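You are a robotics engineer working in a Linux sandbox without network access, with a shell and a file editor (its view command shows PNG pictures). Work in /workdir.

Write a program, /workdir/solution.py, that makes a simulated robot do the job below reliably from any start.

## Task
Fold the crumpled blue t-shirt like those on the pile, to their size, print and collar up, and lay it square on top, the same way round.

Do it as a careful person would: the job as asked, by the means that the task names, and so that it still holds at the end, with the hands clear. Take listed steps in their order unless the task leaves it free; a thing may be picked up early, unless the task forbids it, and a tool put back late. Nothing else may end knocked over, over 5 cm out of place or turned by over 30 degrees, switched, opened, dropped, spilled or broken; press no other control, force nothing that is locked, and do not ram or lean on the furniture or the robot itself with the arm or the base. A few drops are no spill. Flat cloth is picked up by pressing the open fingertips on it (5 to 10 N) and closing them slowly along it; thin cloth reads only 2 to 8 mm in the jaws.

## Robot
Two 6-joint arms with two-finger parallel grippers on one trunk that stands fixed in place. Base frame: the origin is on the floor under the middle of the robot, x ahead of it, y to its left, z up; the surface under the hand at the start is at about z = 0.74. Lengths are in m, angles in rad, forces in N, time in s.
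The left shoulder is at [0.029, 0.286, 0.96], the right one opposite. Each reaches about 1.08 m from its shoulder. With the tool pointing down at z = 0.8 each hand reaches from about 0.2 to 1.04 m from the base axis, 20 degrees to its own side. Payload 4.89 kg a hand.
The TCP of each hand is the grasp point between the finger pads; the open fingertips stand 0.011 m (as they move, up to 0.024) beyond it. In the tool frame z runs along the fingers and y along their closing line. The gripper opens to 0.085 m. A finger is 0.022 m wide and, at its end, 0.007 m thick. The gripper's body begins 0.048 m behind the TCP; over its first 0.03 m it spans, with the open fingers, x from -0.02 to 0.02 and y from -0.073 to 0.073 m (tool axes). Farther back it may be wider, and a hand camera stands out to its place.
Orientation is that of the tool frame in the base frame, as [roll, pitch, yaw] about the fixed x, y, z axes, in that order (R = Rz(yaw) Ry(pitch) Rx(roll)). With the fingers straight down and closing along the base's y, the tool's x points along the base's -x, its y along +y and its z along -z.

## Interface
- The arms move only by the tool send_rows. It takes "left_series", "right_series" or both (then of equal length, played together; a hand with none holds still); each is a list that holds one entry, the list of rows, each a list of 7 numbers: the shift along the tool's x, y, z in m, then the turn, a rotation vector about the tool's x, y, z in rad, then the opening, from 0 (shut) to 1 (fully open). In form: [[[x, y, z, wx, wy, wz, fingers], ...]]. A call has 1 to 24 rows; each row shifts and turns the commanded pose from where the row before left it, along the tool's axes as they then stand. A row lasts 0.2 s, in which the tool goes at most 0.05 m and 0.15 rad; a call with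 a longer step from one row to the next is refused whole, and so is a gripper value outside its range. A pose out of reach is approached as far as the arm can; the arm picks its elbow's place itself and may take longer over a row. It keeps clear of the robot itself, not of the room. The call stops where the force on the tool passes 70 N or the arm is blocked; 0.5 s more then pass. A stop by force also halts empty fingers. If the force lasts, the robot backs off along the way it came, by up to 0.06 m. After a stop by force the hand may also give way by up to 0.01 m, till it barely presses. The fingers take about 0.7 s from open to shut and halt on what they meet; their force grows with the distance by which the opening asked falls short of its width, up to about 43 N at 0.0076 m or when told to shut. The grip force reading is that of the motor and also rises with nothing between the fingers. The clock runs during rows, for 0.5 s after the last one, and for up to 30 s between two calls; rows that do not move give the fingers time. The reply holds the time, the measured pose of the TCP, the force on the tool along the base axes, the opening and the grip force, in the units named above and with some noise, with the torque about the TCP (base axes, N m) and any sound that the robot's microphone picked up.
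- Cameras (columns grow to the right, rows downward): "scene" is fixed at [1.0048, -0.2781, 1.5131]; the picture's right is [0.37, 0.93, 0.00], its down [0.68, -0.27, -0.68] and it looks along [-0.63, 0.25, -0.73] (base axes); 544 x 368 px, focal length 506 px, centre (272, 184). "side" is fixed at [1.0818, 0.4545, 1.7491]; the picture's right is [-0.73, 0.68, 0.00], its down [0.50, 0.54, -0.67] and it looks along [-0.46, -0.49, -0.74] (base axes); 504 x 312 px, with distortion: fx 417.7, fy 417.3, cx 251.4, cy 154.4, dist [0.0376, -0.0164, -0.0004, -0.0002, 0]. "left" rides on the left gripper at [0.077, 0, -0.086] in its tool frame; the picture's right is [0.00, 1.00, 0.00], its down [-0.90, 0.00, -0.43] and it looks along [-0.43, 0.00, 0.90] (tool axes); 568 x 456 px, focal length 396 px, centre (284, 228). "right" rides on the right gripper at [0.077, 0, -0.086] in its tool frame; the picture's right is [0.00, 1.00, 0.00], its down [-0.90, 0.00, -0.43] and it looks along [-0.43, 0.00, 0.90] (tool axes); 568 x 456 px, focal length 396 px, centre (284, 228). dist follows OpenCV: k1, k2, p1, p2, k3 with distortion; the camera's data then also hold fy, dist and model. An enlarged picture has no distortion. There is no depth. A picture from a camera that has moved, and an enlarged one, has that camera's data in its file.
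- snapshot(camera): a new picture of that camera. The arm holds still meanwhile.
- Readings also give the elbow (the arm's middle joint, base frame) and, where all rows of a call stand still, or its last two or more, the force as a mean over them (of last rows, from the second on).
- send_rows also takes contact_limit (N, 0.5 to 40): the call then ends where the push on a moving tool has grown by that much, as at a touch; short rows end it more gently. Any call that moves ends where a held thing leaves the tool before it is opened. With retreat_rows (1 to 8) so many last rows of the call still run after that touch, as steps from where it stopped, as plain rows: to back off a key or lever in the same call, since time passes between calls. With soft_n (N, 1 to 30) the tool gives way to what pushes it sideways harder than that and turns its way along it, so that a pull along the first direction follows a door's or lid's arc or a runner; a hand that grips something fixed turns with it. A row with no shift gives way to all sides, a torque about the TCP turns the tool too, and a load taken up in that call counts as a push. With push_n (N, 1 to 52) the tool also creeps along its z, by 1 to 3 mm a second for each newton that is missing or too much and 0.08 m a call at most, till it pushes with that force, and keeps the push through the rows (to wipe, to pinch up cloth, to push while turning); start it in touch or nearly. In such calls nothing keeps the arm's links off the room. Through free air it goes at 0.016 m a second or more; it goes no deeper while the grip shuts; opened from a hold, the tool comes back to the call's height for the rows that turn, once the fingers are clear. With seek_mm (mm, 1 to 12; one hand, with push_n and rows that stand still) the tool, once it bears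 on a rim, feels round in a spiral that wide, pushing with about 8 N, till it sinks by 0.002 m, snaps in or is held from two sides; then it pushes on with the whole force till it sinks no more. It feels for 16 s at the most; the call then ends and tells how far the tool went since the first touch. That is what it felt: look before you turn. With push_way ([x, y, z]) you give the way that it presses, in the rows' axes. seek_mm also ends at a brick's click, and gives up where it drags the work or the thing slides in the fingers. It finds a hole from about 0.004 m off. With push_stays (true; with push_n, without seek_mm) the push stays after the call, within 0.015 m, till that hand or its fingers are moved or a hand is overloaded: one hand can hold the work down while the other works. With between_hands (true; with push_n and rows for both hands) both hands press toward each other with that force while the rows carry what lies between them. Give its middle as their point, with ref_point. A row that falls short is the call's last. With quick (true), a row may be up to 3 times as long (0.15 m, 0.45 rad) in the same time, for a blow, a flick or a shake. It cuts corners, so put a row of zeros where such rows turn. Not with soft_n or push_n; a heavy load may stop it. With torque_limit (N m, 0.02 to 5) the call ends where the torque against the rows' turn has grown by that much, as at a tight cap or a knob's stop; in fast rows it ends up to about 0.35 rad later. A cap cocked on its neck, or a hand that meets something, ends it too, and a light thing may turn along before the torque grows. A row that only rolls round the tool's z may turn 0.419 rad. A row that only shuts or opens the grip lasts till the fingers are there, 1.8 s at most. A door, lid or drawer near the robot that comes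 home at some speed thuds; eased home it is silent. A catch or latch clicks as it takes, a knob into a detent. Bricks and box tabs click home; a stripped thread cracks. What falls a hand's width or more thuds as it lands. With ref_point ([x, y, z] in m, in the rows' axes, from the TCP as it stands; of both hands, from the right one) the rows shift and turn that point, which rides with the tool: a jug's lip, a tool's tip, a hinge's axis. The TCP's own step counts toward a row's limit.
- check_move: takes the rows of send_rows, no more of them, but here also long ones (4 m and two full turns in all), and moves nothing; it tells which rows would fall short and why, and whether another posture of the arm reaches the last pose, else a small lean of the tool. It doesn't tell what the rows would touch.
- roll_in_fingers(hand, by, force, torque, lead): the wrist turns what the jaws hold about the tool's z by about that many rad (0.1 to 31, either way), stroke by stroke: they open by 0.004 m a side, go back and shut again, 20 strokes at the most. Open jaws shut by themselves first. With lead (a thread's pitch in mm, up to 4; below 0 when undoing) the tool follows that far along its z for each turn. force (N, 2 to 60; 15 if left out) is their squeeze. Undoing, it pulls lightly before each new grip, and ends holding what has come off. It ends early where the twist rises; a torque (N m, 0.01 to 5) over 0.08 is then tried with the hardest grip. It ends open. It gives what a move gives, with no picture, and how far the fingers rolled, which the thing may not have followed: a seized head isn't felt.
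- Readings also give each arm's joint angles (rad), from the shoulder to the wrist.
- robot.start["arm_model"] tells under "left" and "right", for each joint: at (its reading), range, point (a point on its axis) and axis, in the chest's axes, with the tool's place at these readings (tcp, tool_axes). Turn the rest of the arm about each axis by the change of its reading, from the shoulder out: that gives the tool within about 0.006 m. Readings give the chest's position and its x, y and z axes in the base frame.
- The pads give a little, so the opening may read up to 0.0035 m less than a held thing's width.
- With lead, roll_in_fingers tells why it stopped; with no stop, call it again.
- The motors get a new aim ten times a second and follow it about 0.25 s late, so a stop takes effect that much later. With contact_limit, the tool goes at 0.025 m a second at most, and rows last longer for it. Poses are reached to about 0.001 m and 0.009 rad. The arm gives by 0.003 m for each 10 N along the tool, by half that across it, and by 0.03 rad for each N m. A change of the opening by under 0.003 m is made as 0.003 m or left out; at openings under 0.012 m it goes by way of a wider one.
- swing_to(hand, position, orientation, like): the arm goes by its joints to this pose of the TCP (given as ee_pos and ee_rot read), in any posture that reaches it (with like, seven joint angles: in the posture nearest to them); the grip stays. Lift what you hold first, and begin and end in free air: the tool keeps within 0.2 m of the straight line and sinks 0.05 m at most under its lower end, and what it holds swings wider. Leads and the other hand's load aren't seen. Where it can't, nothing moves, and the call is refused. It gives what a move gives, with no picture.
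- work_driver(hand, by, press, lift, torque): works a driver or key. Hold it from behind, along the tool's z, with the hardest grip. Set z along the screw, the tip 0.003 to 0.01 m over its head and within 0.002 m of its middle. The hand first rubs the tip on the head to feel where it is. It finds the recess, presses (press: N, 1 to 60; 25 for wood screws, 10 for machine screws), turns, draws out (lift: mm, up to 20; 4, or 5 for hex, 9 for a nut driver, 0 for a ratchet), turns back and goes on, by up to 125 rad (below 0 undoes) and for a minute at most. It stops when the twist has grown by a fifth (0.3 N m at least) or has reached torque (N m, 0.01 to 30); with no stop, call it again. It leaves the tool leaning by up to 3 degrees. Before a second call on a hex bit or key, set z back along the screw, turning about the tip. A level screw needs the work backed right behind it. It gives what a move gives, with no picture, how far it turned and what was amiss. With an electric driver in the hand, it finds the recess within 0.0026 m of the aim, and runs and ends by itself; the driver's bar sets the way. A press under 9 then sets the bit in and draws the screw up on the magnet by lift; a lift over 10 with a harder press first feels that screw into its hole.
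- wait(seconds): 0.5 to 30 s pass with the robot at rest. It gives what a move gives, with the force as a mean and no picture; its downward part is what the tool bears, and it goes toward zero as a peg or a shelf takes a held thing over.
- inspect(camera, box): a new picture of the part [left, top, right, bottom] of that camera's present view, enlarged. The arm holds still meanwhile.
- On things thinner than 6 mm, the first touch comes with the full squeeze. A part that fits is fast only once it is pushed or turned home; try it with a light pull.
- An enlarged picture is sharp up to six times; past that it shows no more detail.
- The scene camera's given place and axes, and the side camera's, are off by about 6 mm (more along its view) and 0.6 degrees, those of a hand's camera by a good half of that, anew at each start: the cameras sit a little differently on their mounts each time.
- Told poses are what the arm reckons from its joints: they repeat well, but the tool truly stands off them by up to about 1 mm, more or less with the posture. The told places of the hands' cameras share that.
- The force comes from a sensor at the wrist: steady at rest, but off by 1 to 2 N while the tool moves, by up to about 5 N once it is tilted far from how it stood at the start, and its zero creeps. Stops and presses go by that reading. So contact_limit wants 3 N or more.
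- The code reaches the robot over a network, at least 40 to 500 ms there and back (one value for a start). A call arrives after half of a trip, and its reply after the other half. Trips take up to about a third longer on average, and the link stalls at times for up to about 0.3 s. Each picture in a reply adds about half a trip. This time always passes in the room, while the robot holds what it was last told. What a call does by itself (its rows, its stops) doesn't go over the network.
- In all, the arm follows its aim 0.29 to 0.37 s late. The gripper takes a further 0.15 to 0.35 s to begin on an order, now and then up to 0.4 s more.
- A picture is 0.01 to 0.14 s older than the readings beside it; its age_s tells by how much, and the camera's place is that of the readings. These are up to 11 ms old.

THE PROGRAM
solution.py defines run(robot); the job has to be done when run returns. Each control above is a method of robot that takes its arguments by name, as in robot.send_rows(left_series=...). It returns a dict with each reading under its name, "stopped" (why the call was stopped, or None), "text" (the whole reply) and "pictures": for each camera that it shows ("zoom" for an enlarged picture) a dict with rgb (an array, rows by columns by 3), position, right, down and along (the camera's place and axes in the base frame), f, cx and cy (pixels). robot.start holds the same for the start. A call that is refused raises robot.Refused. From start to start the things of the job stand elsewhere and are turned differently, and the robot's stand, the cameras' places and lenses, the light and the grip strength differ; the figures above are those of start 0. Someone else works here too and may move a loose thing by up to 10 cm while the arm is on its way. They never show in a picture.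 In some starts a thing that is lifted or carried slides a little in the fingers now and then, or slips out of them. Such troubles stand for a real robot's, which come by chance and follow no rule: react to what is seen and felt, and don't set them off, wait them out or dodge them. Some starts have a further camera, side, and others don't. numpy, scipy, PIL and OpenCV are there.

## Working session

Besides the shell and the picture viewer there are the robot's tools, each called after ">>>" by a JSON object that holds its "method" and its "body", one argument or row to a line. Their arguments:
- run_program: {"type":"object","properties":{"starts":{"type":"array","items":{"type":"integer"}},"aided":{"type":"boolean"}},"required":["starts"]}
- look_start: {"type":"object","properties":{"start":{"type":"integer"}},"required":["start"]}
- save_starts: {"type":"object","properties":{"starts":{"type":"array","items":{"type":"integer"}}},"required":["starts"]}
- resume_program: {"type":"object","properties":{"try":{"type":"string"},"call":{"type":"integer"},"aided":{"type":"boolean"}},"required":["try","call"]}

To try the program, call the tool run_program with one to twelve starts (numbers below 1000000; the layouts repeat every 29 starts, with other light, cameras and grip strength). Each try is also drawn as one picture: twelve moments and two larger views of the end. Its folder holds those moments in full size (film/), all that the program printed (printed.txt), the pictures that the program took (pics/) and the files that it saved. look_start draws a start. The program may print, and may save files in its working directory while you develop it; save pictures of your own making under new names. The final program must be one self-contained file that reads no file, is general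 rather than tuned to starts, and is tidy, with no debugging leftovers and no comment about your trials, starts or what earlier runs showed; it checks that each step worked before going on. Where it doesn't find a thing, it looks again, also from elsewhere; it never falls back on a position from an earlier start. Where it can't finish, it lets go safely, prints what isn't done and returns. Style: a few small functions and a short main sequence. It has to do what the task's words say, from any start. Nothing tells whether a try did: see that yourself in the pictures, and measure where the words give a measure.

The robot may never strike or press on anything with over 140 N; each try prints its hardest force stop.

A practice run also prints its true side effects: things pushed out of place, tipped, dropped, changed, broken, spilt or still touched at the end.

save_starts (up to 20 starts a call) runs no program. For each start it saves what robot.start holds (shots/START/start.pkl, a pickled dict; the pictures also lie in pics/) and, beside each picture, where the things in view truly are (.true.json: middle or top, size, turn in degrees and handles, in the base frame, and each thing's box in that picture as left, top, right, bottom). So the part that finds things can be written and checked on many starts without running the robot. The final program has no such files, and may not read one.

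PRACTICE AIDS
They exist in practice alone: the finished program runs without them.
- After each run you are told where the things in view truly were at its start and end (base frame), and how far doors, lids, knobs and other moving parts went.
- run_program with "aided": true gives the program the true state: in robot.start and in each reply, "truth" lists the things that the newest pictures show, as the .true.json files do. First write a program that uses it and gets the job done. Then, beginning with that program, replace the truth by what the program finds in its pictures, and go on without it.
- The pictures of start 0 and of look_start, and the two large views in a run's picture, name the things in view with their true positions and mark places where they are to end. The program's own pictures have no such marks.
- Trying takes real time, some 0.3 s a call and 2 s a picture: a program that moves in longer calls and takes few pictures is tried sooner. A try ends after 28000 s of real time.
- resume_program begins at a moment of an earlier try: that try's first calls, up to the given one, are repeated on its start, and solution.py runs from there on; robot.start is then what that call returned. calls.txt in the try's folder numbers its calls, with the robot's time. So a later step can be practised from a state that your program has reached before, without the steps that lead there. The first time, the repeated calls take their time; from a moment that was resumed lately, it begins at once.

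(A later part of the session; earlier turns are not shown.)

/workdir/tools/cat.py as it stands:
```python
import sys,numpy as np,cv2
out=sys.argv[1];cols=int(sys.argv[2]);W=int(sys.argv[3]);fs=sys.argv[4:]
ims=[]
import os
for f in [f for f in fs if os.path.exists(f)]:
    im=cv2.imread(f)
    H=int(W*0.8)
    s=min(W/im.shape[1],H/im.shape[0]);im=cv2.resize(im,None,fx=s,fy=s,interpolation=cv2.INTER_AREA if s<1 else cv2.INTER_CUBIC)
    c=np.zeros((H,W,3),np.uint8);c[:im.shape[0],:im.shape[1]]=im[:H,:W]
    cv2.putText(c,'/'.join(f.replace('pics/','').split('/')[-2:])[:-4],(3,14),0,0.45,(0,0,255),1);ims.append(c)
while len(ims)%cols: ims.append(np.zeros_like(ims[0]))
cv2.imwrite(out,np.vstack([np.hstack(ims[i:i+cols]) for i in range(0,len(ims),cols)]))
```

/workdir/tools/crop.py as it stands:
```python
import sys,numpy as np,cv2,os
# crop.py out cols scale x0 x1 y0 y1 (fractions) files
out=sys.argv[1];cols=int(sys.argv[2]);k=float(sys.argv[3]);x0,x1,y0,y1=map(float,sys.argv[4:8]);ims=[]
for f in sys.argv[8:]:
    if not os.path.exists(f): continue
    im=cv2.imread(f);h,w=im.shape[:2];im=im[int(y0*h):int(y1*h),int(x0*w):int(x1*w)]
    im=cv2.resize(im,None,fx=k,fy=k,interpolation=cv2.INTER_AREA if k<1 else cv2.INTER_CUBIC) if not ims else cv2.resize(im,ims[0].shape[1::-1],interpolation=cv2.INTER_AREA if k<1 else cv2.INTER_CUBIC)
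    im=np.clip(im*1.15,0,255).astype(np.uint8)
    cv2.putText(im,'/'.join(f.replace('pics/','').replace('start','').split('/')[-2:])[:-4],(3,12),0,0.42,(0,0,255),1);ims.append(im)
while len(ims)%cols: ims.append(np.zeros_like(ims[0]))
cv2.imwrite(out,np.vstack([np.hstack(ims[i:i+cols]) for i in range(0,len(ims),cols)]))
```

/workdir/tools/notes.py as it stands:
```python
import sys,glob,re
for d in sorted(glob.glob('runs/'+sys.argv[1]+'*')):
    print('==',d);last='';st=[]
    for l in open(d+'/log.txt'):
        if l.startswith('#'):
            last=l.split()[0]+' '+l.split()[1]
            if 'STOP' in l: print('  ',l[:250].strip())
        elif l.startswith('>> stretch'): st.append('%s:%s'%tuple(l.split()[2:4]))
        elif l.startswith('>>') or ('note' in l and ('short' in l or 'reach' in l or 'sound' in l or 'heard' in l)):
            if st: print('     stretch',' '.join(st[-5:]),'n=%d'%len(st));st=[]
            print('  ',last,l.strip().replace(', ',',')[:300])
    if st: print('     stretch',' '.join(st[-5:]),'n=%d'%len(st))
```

View /workdir/view/a.png

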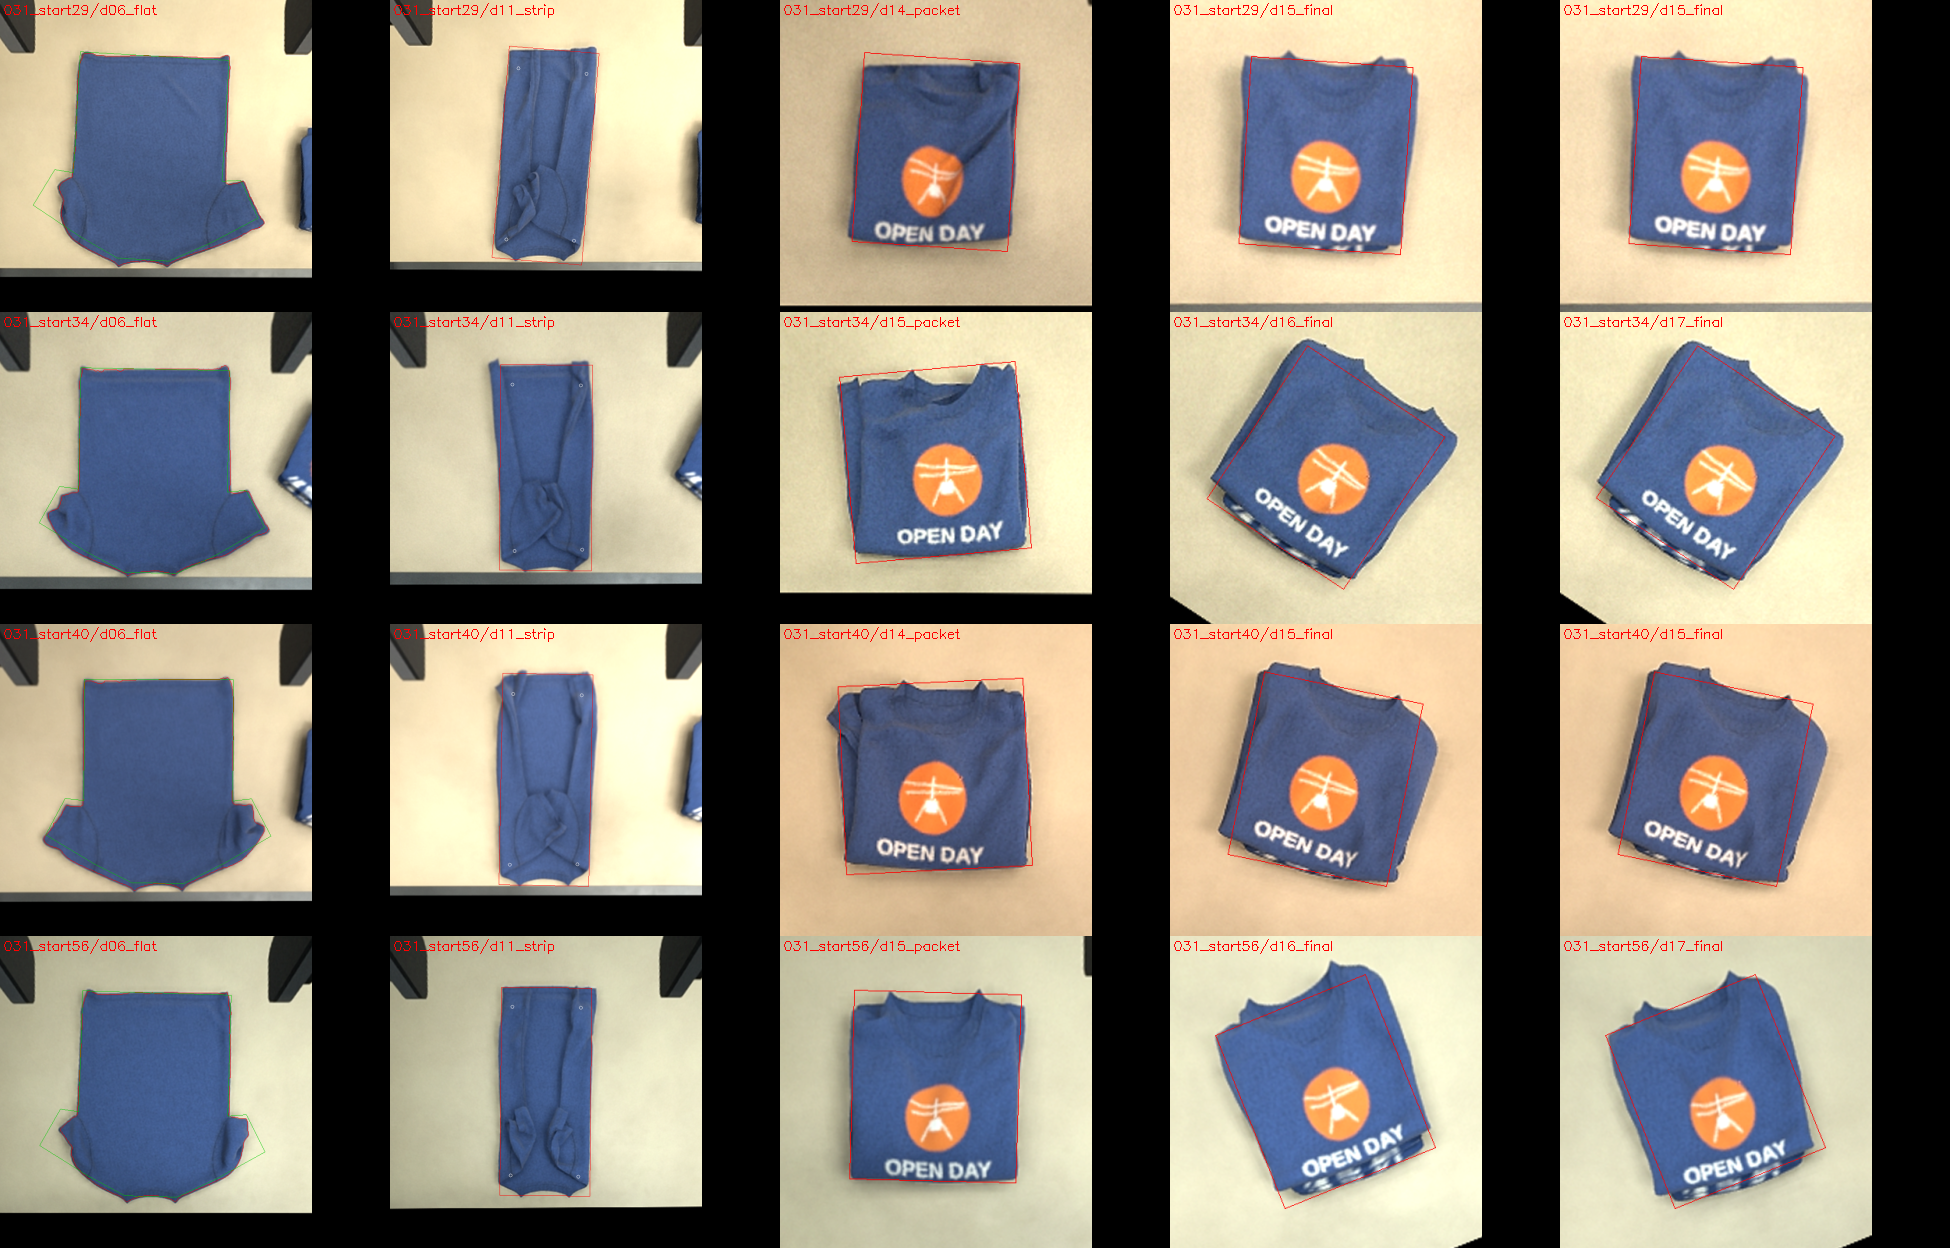

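```bash
cd /workdir; f=""; for s in 29 34 40 56 48; do f="$f $(ls runs/031_start$s/d*side.png | head -4) $(ls runs/031_start$s/d*strip.png | head -1)"; done; python tools/crop.py view/a.png 5 0.62 60 660 60 660 $f || python tools/cat.py view/a.png 5 390 $f
```

```text
Traceback (most recent call last):
  File "/workdir/tools/crop.py", line 7, in <module>
    im=cv2.resize(im,None,fx=k,fy=k,interpolation=cv2.INTER_AREA if k<1 else cv2.INTER_CUBIC) if not ims else cv2.resize(im,ims[0].shape[1::-1],interpolation=cv2.INTER_AREA if k<1 else cv2.INTER_CUBIC)
       ~~~~~~~~~~^^^^^^^^^^^^^^^^^^^^^^^^^^^^^^^^^^^^^^^^^^^^^^^^^^^^^^^^^^^^^^^^^^^^^^^^^^^^
cv2.error: OpenCV(4.12.0) /io/opencv/modules/imgproc/src/resize.cpp:4208: error: (-215:Assertion failed) !ssize.empty() in function 'resize'
```

View /workdir/view/a.png

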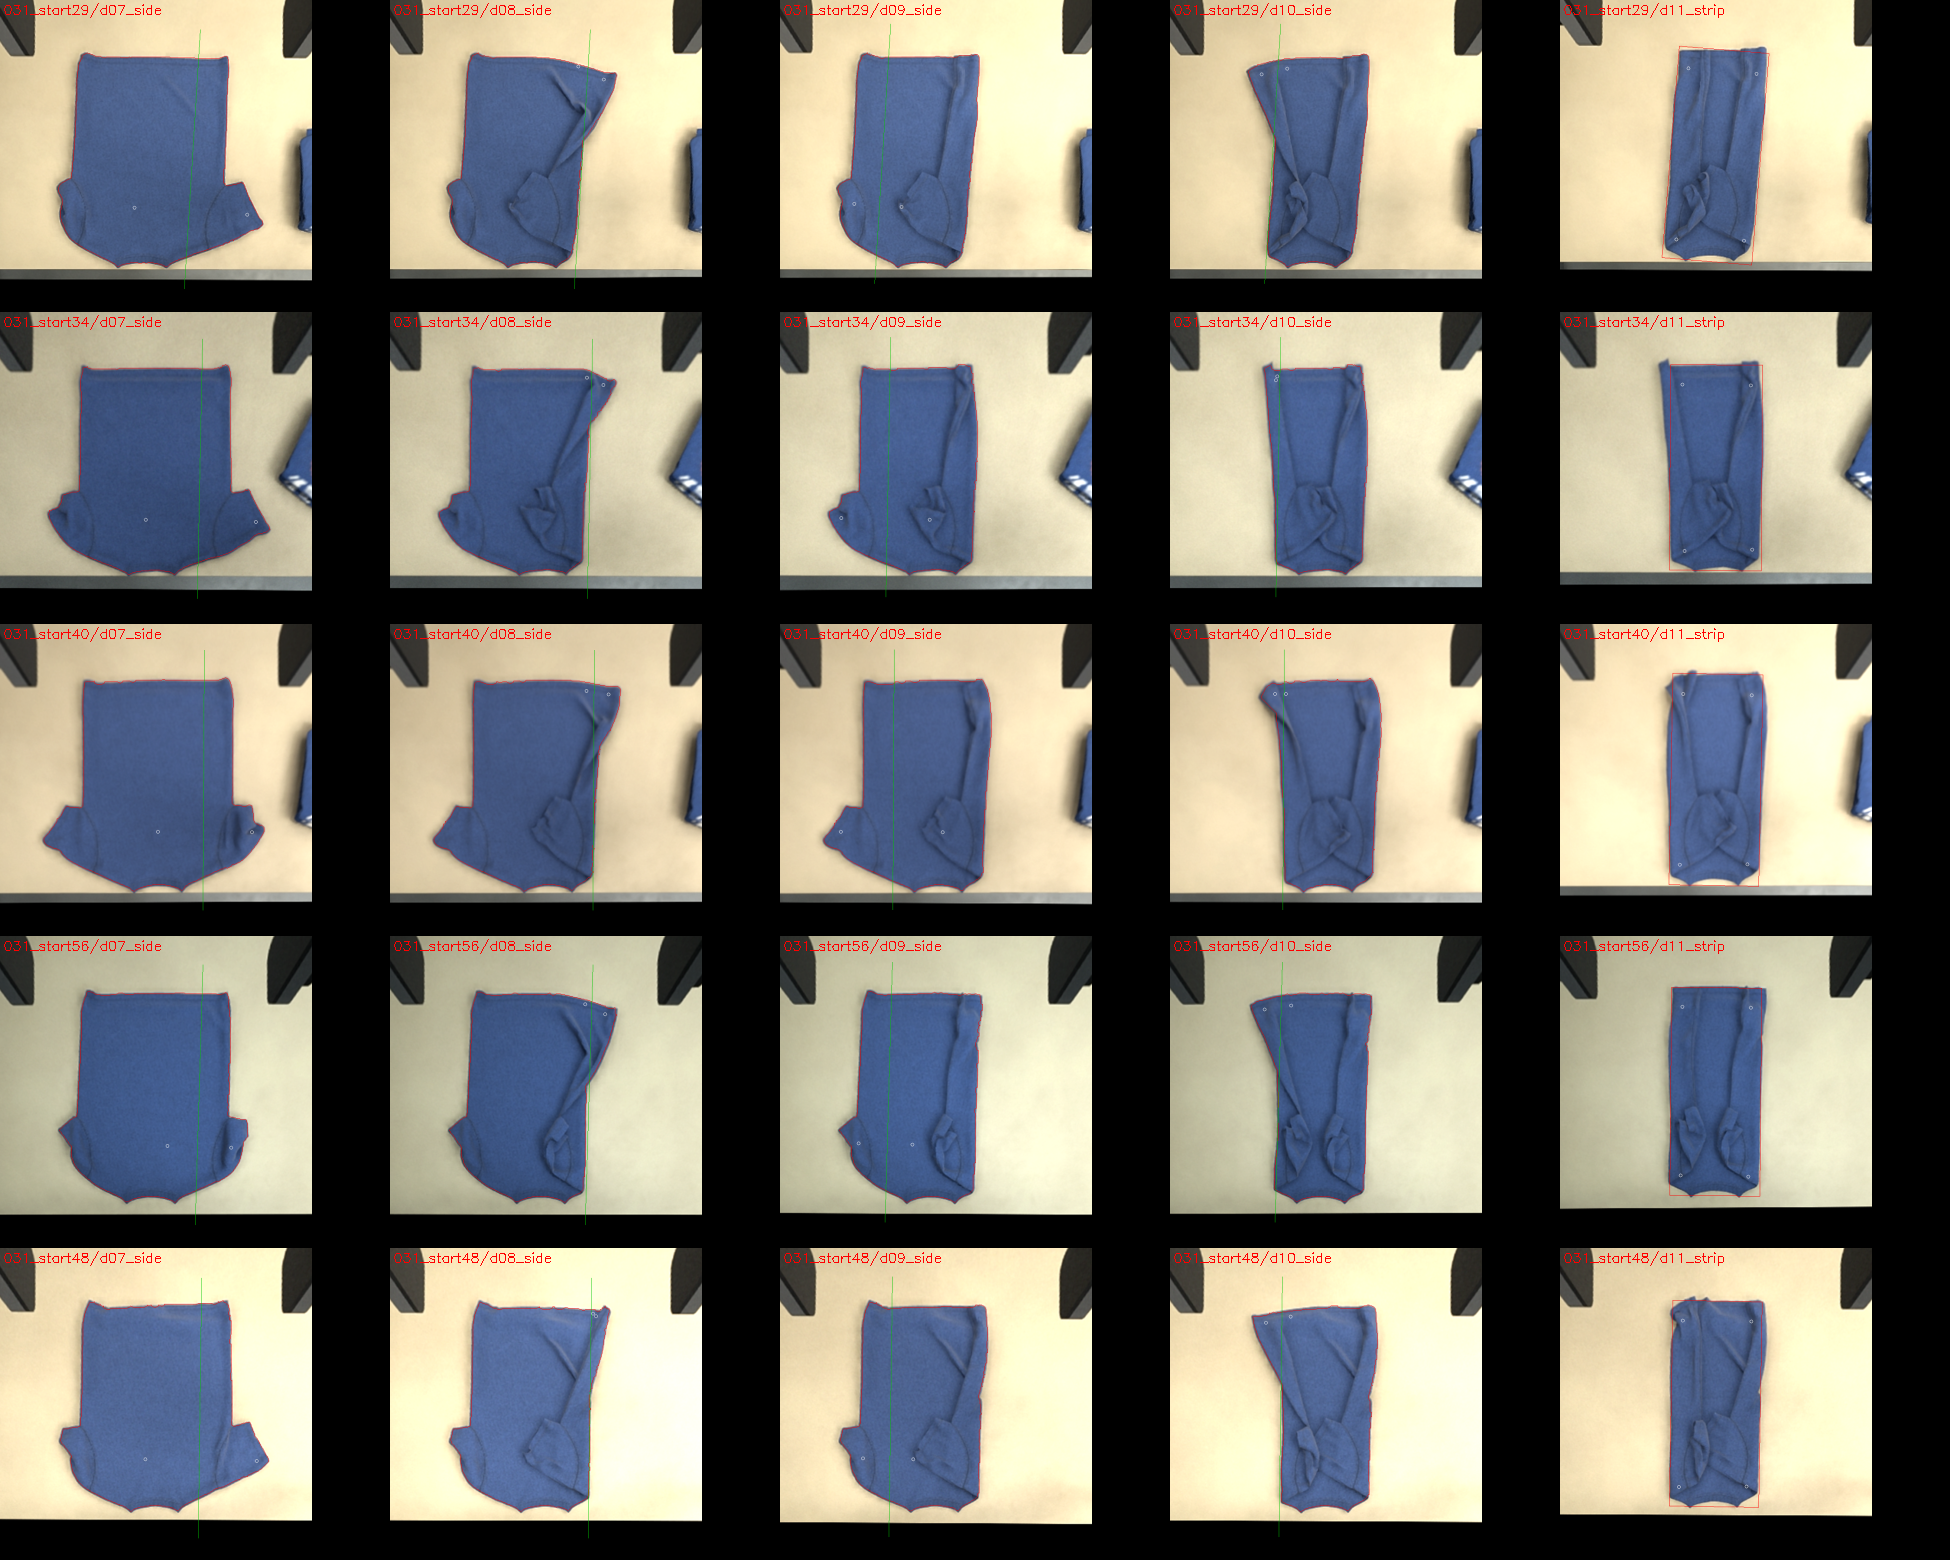

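```bash
cd /workdir; grep -n -A14 "^def fold_in(\|^def fold_side(" runs/020_start21/solution.py | head -50; tail -3 runs/021_start21/solution.py; f=""; for d in runs/020_* runs/021_*; do f="$f $(ls $d/d*strip.png | head -1)"; done; python tools/cat.py view/a.png 4 480 $f
```

```text
595:def fold_in(arms, desk, hand, find, crease, end, height):
596-    outline, _ = find_shirt(arms, desk)
597-    pick = find(outline, crease, hand)
598-    show('side', desk.site.origin, [outline, crease.at(np.array([-0.3, 0.3]), np.zeros(2))], [pick.xy, end])  #dev
599-    pinch(arms, desk, {hand: pick})
600-    fold_over(arms, {hand: pick}, {hand: end}, height, -SIDE[hand] * crease.v)
601-
602-
603:def fold_side(arms, desk, outline, crease, hand):
604-    """Turns that hand's side of the shirt in over the crease: the sleeve, then the hem's corner."""
605-    for find, height in ((sleeve_end, 0.02), (hem_corner, 0.014)):
606-        along, across = crease.local(find(outline, crease, hand).xy)
607-        fold_in(arms, desk, hand, find, crease, crease.at(along, SIDE[hand] * 0.006 - across), height)
608-
609-
610-def fold_sides(arms, desk, outline, frame):
611-    width = desk.pile.width + 0.004
612-    fold_side(arms, desk, outline, Frame(frame.at(0, -width / 2), frame.u), "right")
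613-    outline, _ = find_shirt(arms, desk, frame.origin)
614-    edge = edge_line(outline, frame, -1, -0.17, 0.19)
615-    note('edge', frame.local(edge.origin), np.degrees(edge.yaw - frame.yaw), -width / 2)  #dev
616-    fold_side(arms, desk, outline, Frame(edge.at(0, width), edge.u), "left")
617-

VAR.update(snap=0,half='hem')
VARS={16:dict(half='collar'),24:dict(half='collar'),12:dict(half='hem_u'),2:dict(half='hem_u')}
```

View /workdir/view/a.png

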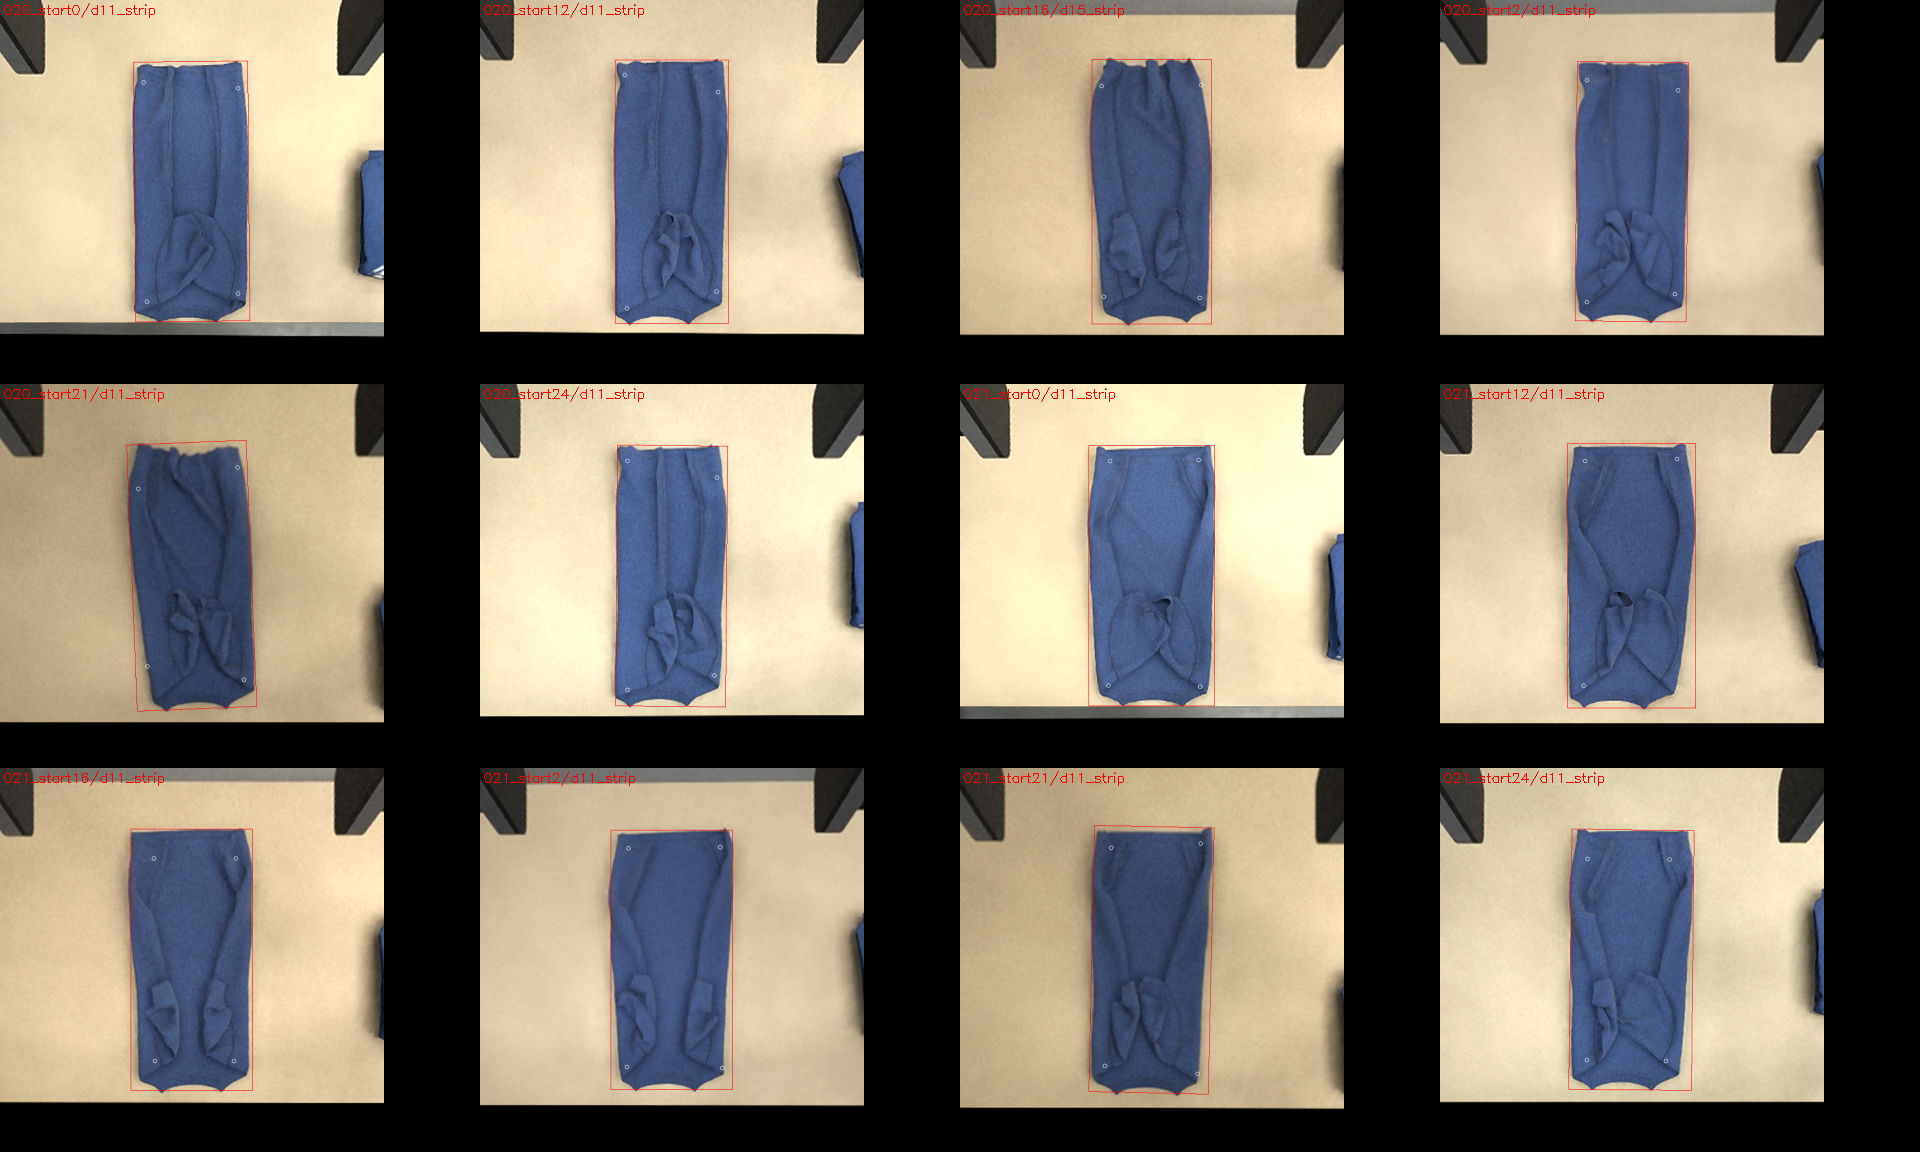

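```bash
cd /workdir; f=""; for s in 16 21 0 12 2 24; do f="$f $(ls runs/020_start$s/d*side.png | head -4) $(ls runs/020_start$s/d*strip.png | head -1)"; done; python tools/cat.py view/a.png 5 380 $f; cat tools/crop.py
```

```text
import sys,numpy as np,cv2,os
# crop.py out cols scale x0 x1 y0 y1 (fractions) files
out=sys.argv[1];cols=int(sys.argv[2]);k=float(sys.argv[3]);x0,x1,y0,y1=map(float,sys.argv[4:8]);ims=[]
for f in sys.argv[8:]:
    if not os.path.exists(f): continue
    im=cv2.imread(f);h,w=im.shape[:2];im=im[int(y0*h):int(y1*h),int(x0*w):int(x1*w)]
    im=cv2.resize(im,None,fx=k,fy=k,interpolation=cv2.INTER_AREA if k<1 else cv2.INTER_CUBIC) if not ims else cv2.resize(im,ims[0].shape[1::-1],interpolation=cv2.INTER_AREA if k<1 else cv2.INTER_CUBIC)
    im=np.clip(im*1.15,0,255).astype(np.uint8)
    cv2.putText(im,'/'.join(f.replace('pics/','').replace('start','').split('/')[-2:])[:-4],(3,12),0,0.42,(0,0,255),1);ims.append(im)
while len(ims)%cols: ims.append(np.zeros_like(ims[0]))
cv2.imwrite(out,np.vstack([np.hstack(ims[i:i+cols]) for i in range(0,len(ims),cols)]))
```

View /workdir/view/a.png

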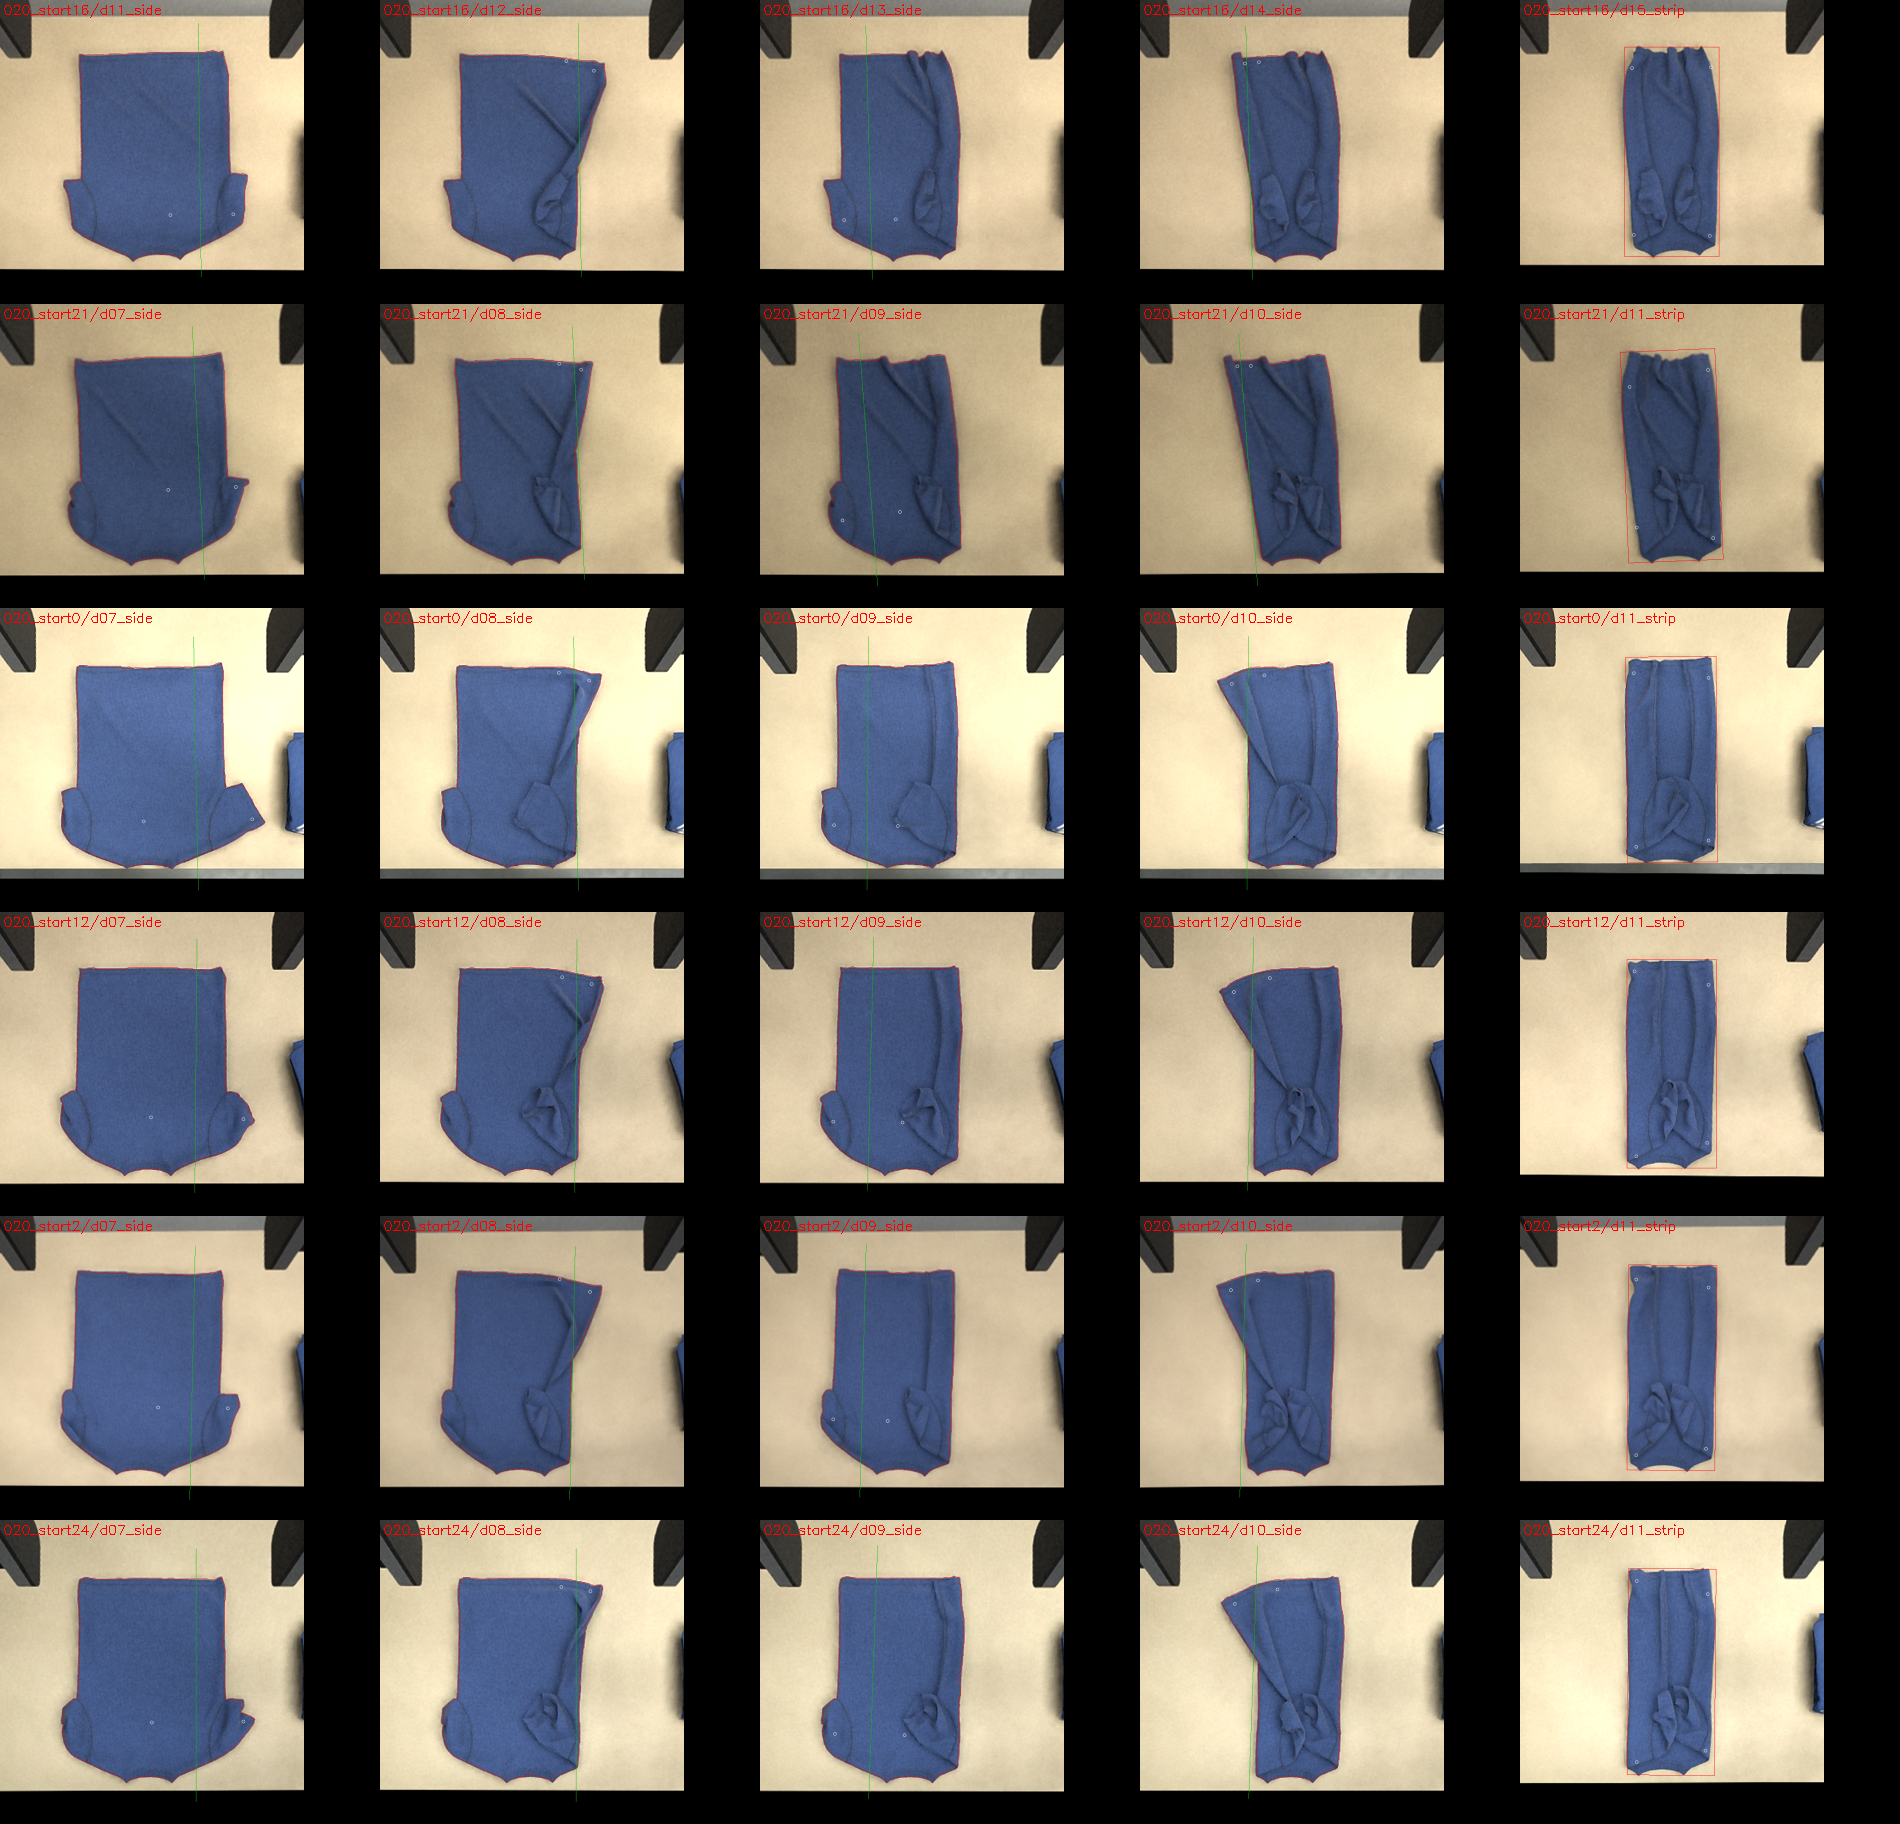

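```bash
cd /workdir; python tools/cat.py view/a.png 7 275 $(ls runs/031_start35/d*.png | grep -v pile) $(ls runs/031_start48/d*.png | grep -v pile | tail -6); python tools/notes.py 031_start35 | cut -c1-150;  python tools/notes.py 031_start48 | cut -c1-150 | tail -22
```

```text
== runs/031_start35
    >> layout 24 {'snap': 1}
   #7 t=None >> pile [0.83,-0.376] -26.565 0.238 0.208 0.774 [-0.034,0.006]
   #7 t=None >> site [0.76,0.0] -0.0 0.988 0.02500000037252903
   #12 t=None >> gaps [2.4]
   #20 t=None >> gaps [4.1]
     stretch 0.426:0.62 0.45:0.91 0.474:2.19 0.498:5.13 n=4
   #30 t=None >> hem? 0.337 0.004 1.0 -7.505 0.353
   #32 t=None >> hem? 0.335 0.007 1.0 -7.21 0.35
   #32 t=None >> SETBACK the shirt lies too near the pile
   #40 t=None >> pile [0.83,-0.376] -26.236 0.238 0.207 0.772 [-0.035,0.006]
   #40 t=None >> site [0.76,0.0] -0.0 0.988 0.026000000536441803
   #45 t=None >> gaps [2.8]
   #53 t=None >> gaps [2.4]
     stretch 0.397:0.8 0.421:1.29 0.445:0.55 0.469:1.25 0.493:3.51 n=6
   #65 t=None >> hem? 0.243 0.011 0.917 13.808 0.391
   #65 t=None >> cuffs 0.462
   #69 t=None >> gaps [2.8,2.0]
     stretch 0.412:0.43 0.436:1.44 0.46:1.24 0.484:2.07 0.508:3.62 n=5
   #80 t=None >> hem? 0.328 0.006 1.0 5.606 0.352
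   #84 t=None >> gaps [2.8,2.0]
     stretch 0.272:-0.14 0.284:0.21 0.296:-0.05 0.308:0.93 0.32:2.51 n=6
   #96 t=None >> body 0.344 0.484 -1.966 -0.729
   #96 t=None >> neck 0.003 0.084 -0.002
   #96 t=None >> misfit 0.0 0.0 True
   #96 t=None >> SETBACK the shirt lies face up
   #74 t=None >> gaps [5.3]
   #79 t=None >> hem out 0.056
   #82 t=None >> gaps [2.9]
   #87 t=None >> body 0.202 0.475 -0.339 -1.7
   #87 t=None >> neck 0.003 0.106 -0.004
   #87 t=None >> strip 0.475 0.202 0.221 0.199 -1.019
   #91 t=None >> gaps [1.2,2.4]
   #92 t=158.3 real=11/544 send_rows [24]  STOP:stopped in row 5 (left hand): the held thing left the tool; the commanded pose is now the measured one
   #92 t=158.3 >> SETBACK stopped in row 5 (left hand): the held thing left the tool; the commanded pose is now the measured one
   #104 t=None >> pile [0.582,-0.627] -12.328 0.239 0.207 0.772 [-0.035,0.007]
   #104 t=None >> site [0.6,0.0] -0.0 0.841 0.06400000303983688
   #109 t=None >> gaps [1.9]
   #117 t=None >> gaps [2.4]
     stretch 0.331:0.69 0.355:0.6 0.379:1.52 0.403:1.73 0.427:3.07 n=6
   #135 t=None >> gaps [2.4]
     stretch 0.462:0.76 0.486:0.82 0.51:1.32 0.534:1.93 0.558:4.67 n=7
   #148 t=None >> hem? 0.324 0.034 1.0 19.106 0.455
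   #148 t=None >> cuffs 0.457
   #152 t=None >> gaps [2.4,2.4]
     stretch 0.431:0.78 0.455:0.91 0.479:1.46 0.503:2.78 0.527:4.82 n=6
   #164 t=None >> hem? 0.519 0.107 0.663 -17.249 0.533
   #164 t=None >> SETBACK the hem does not show
```

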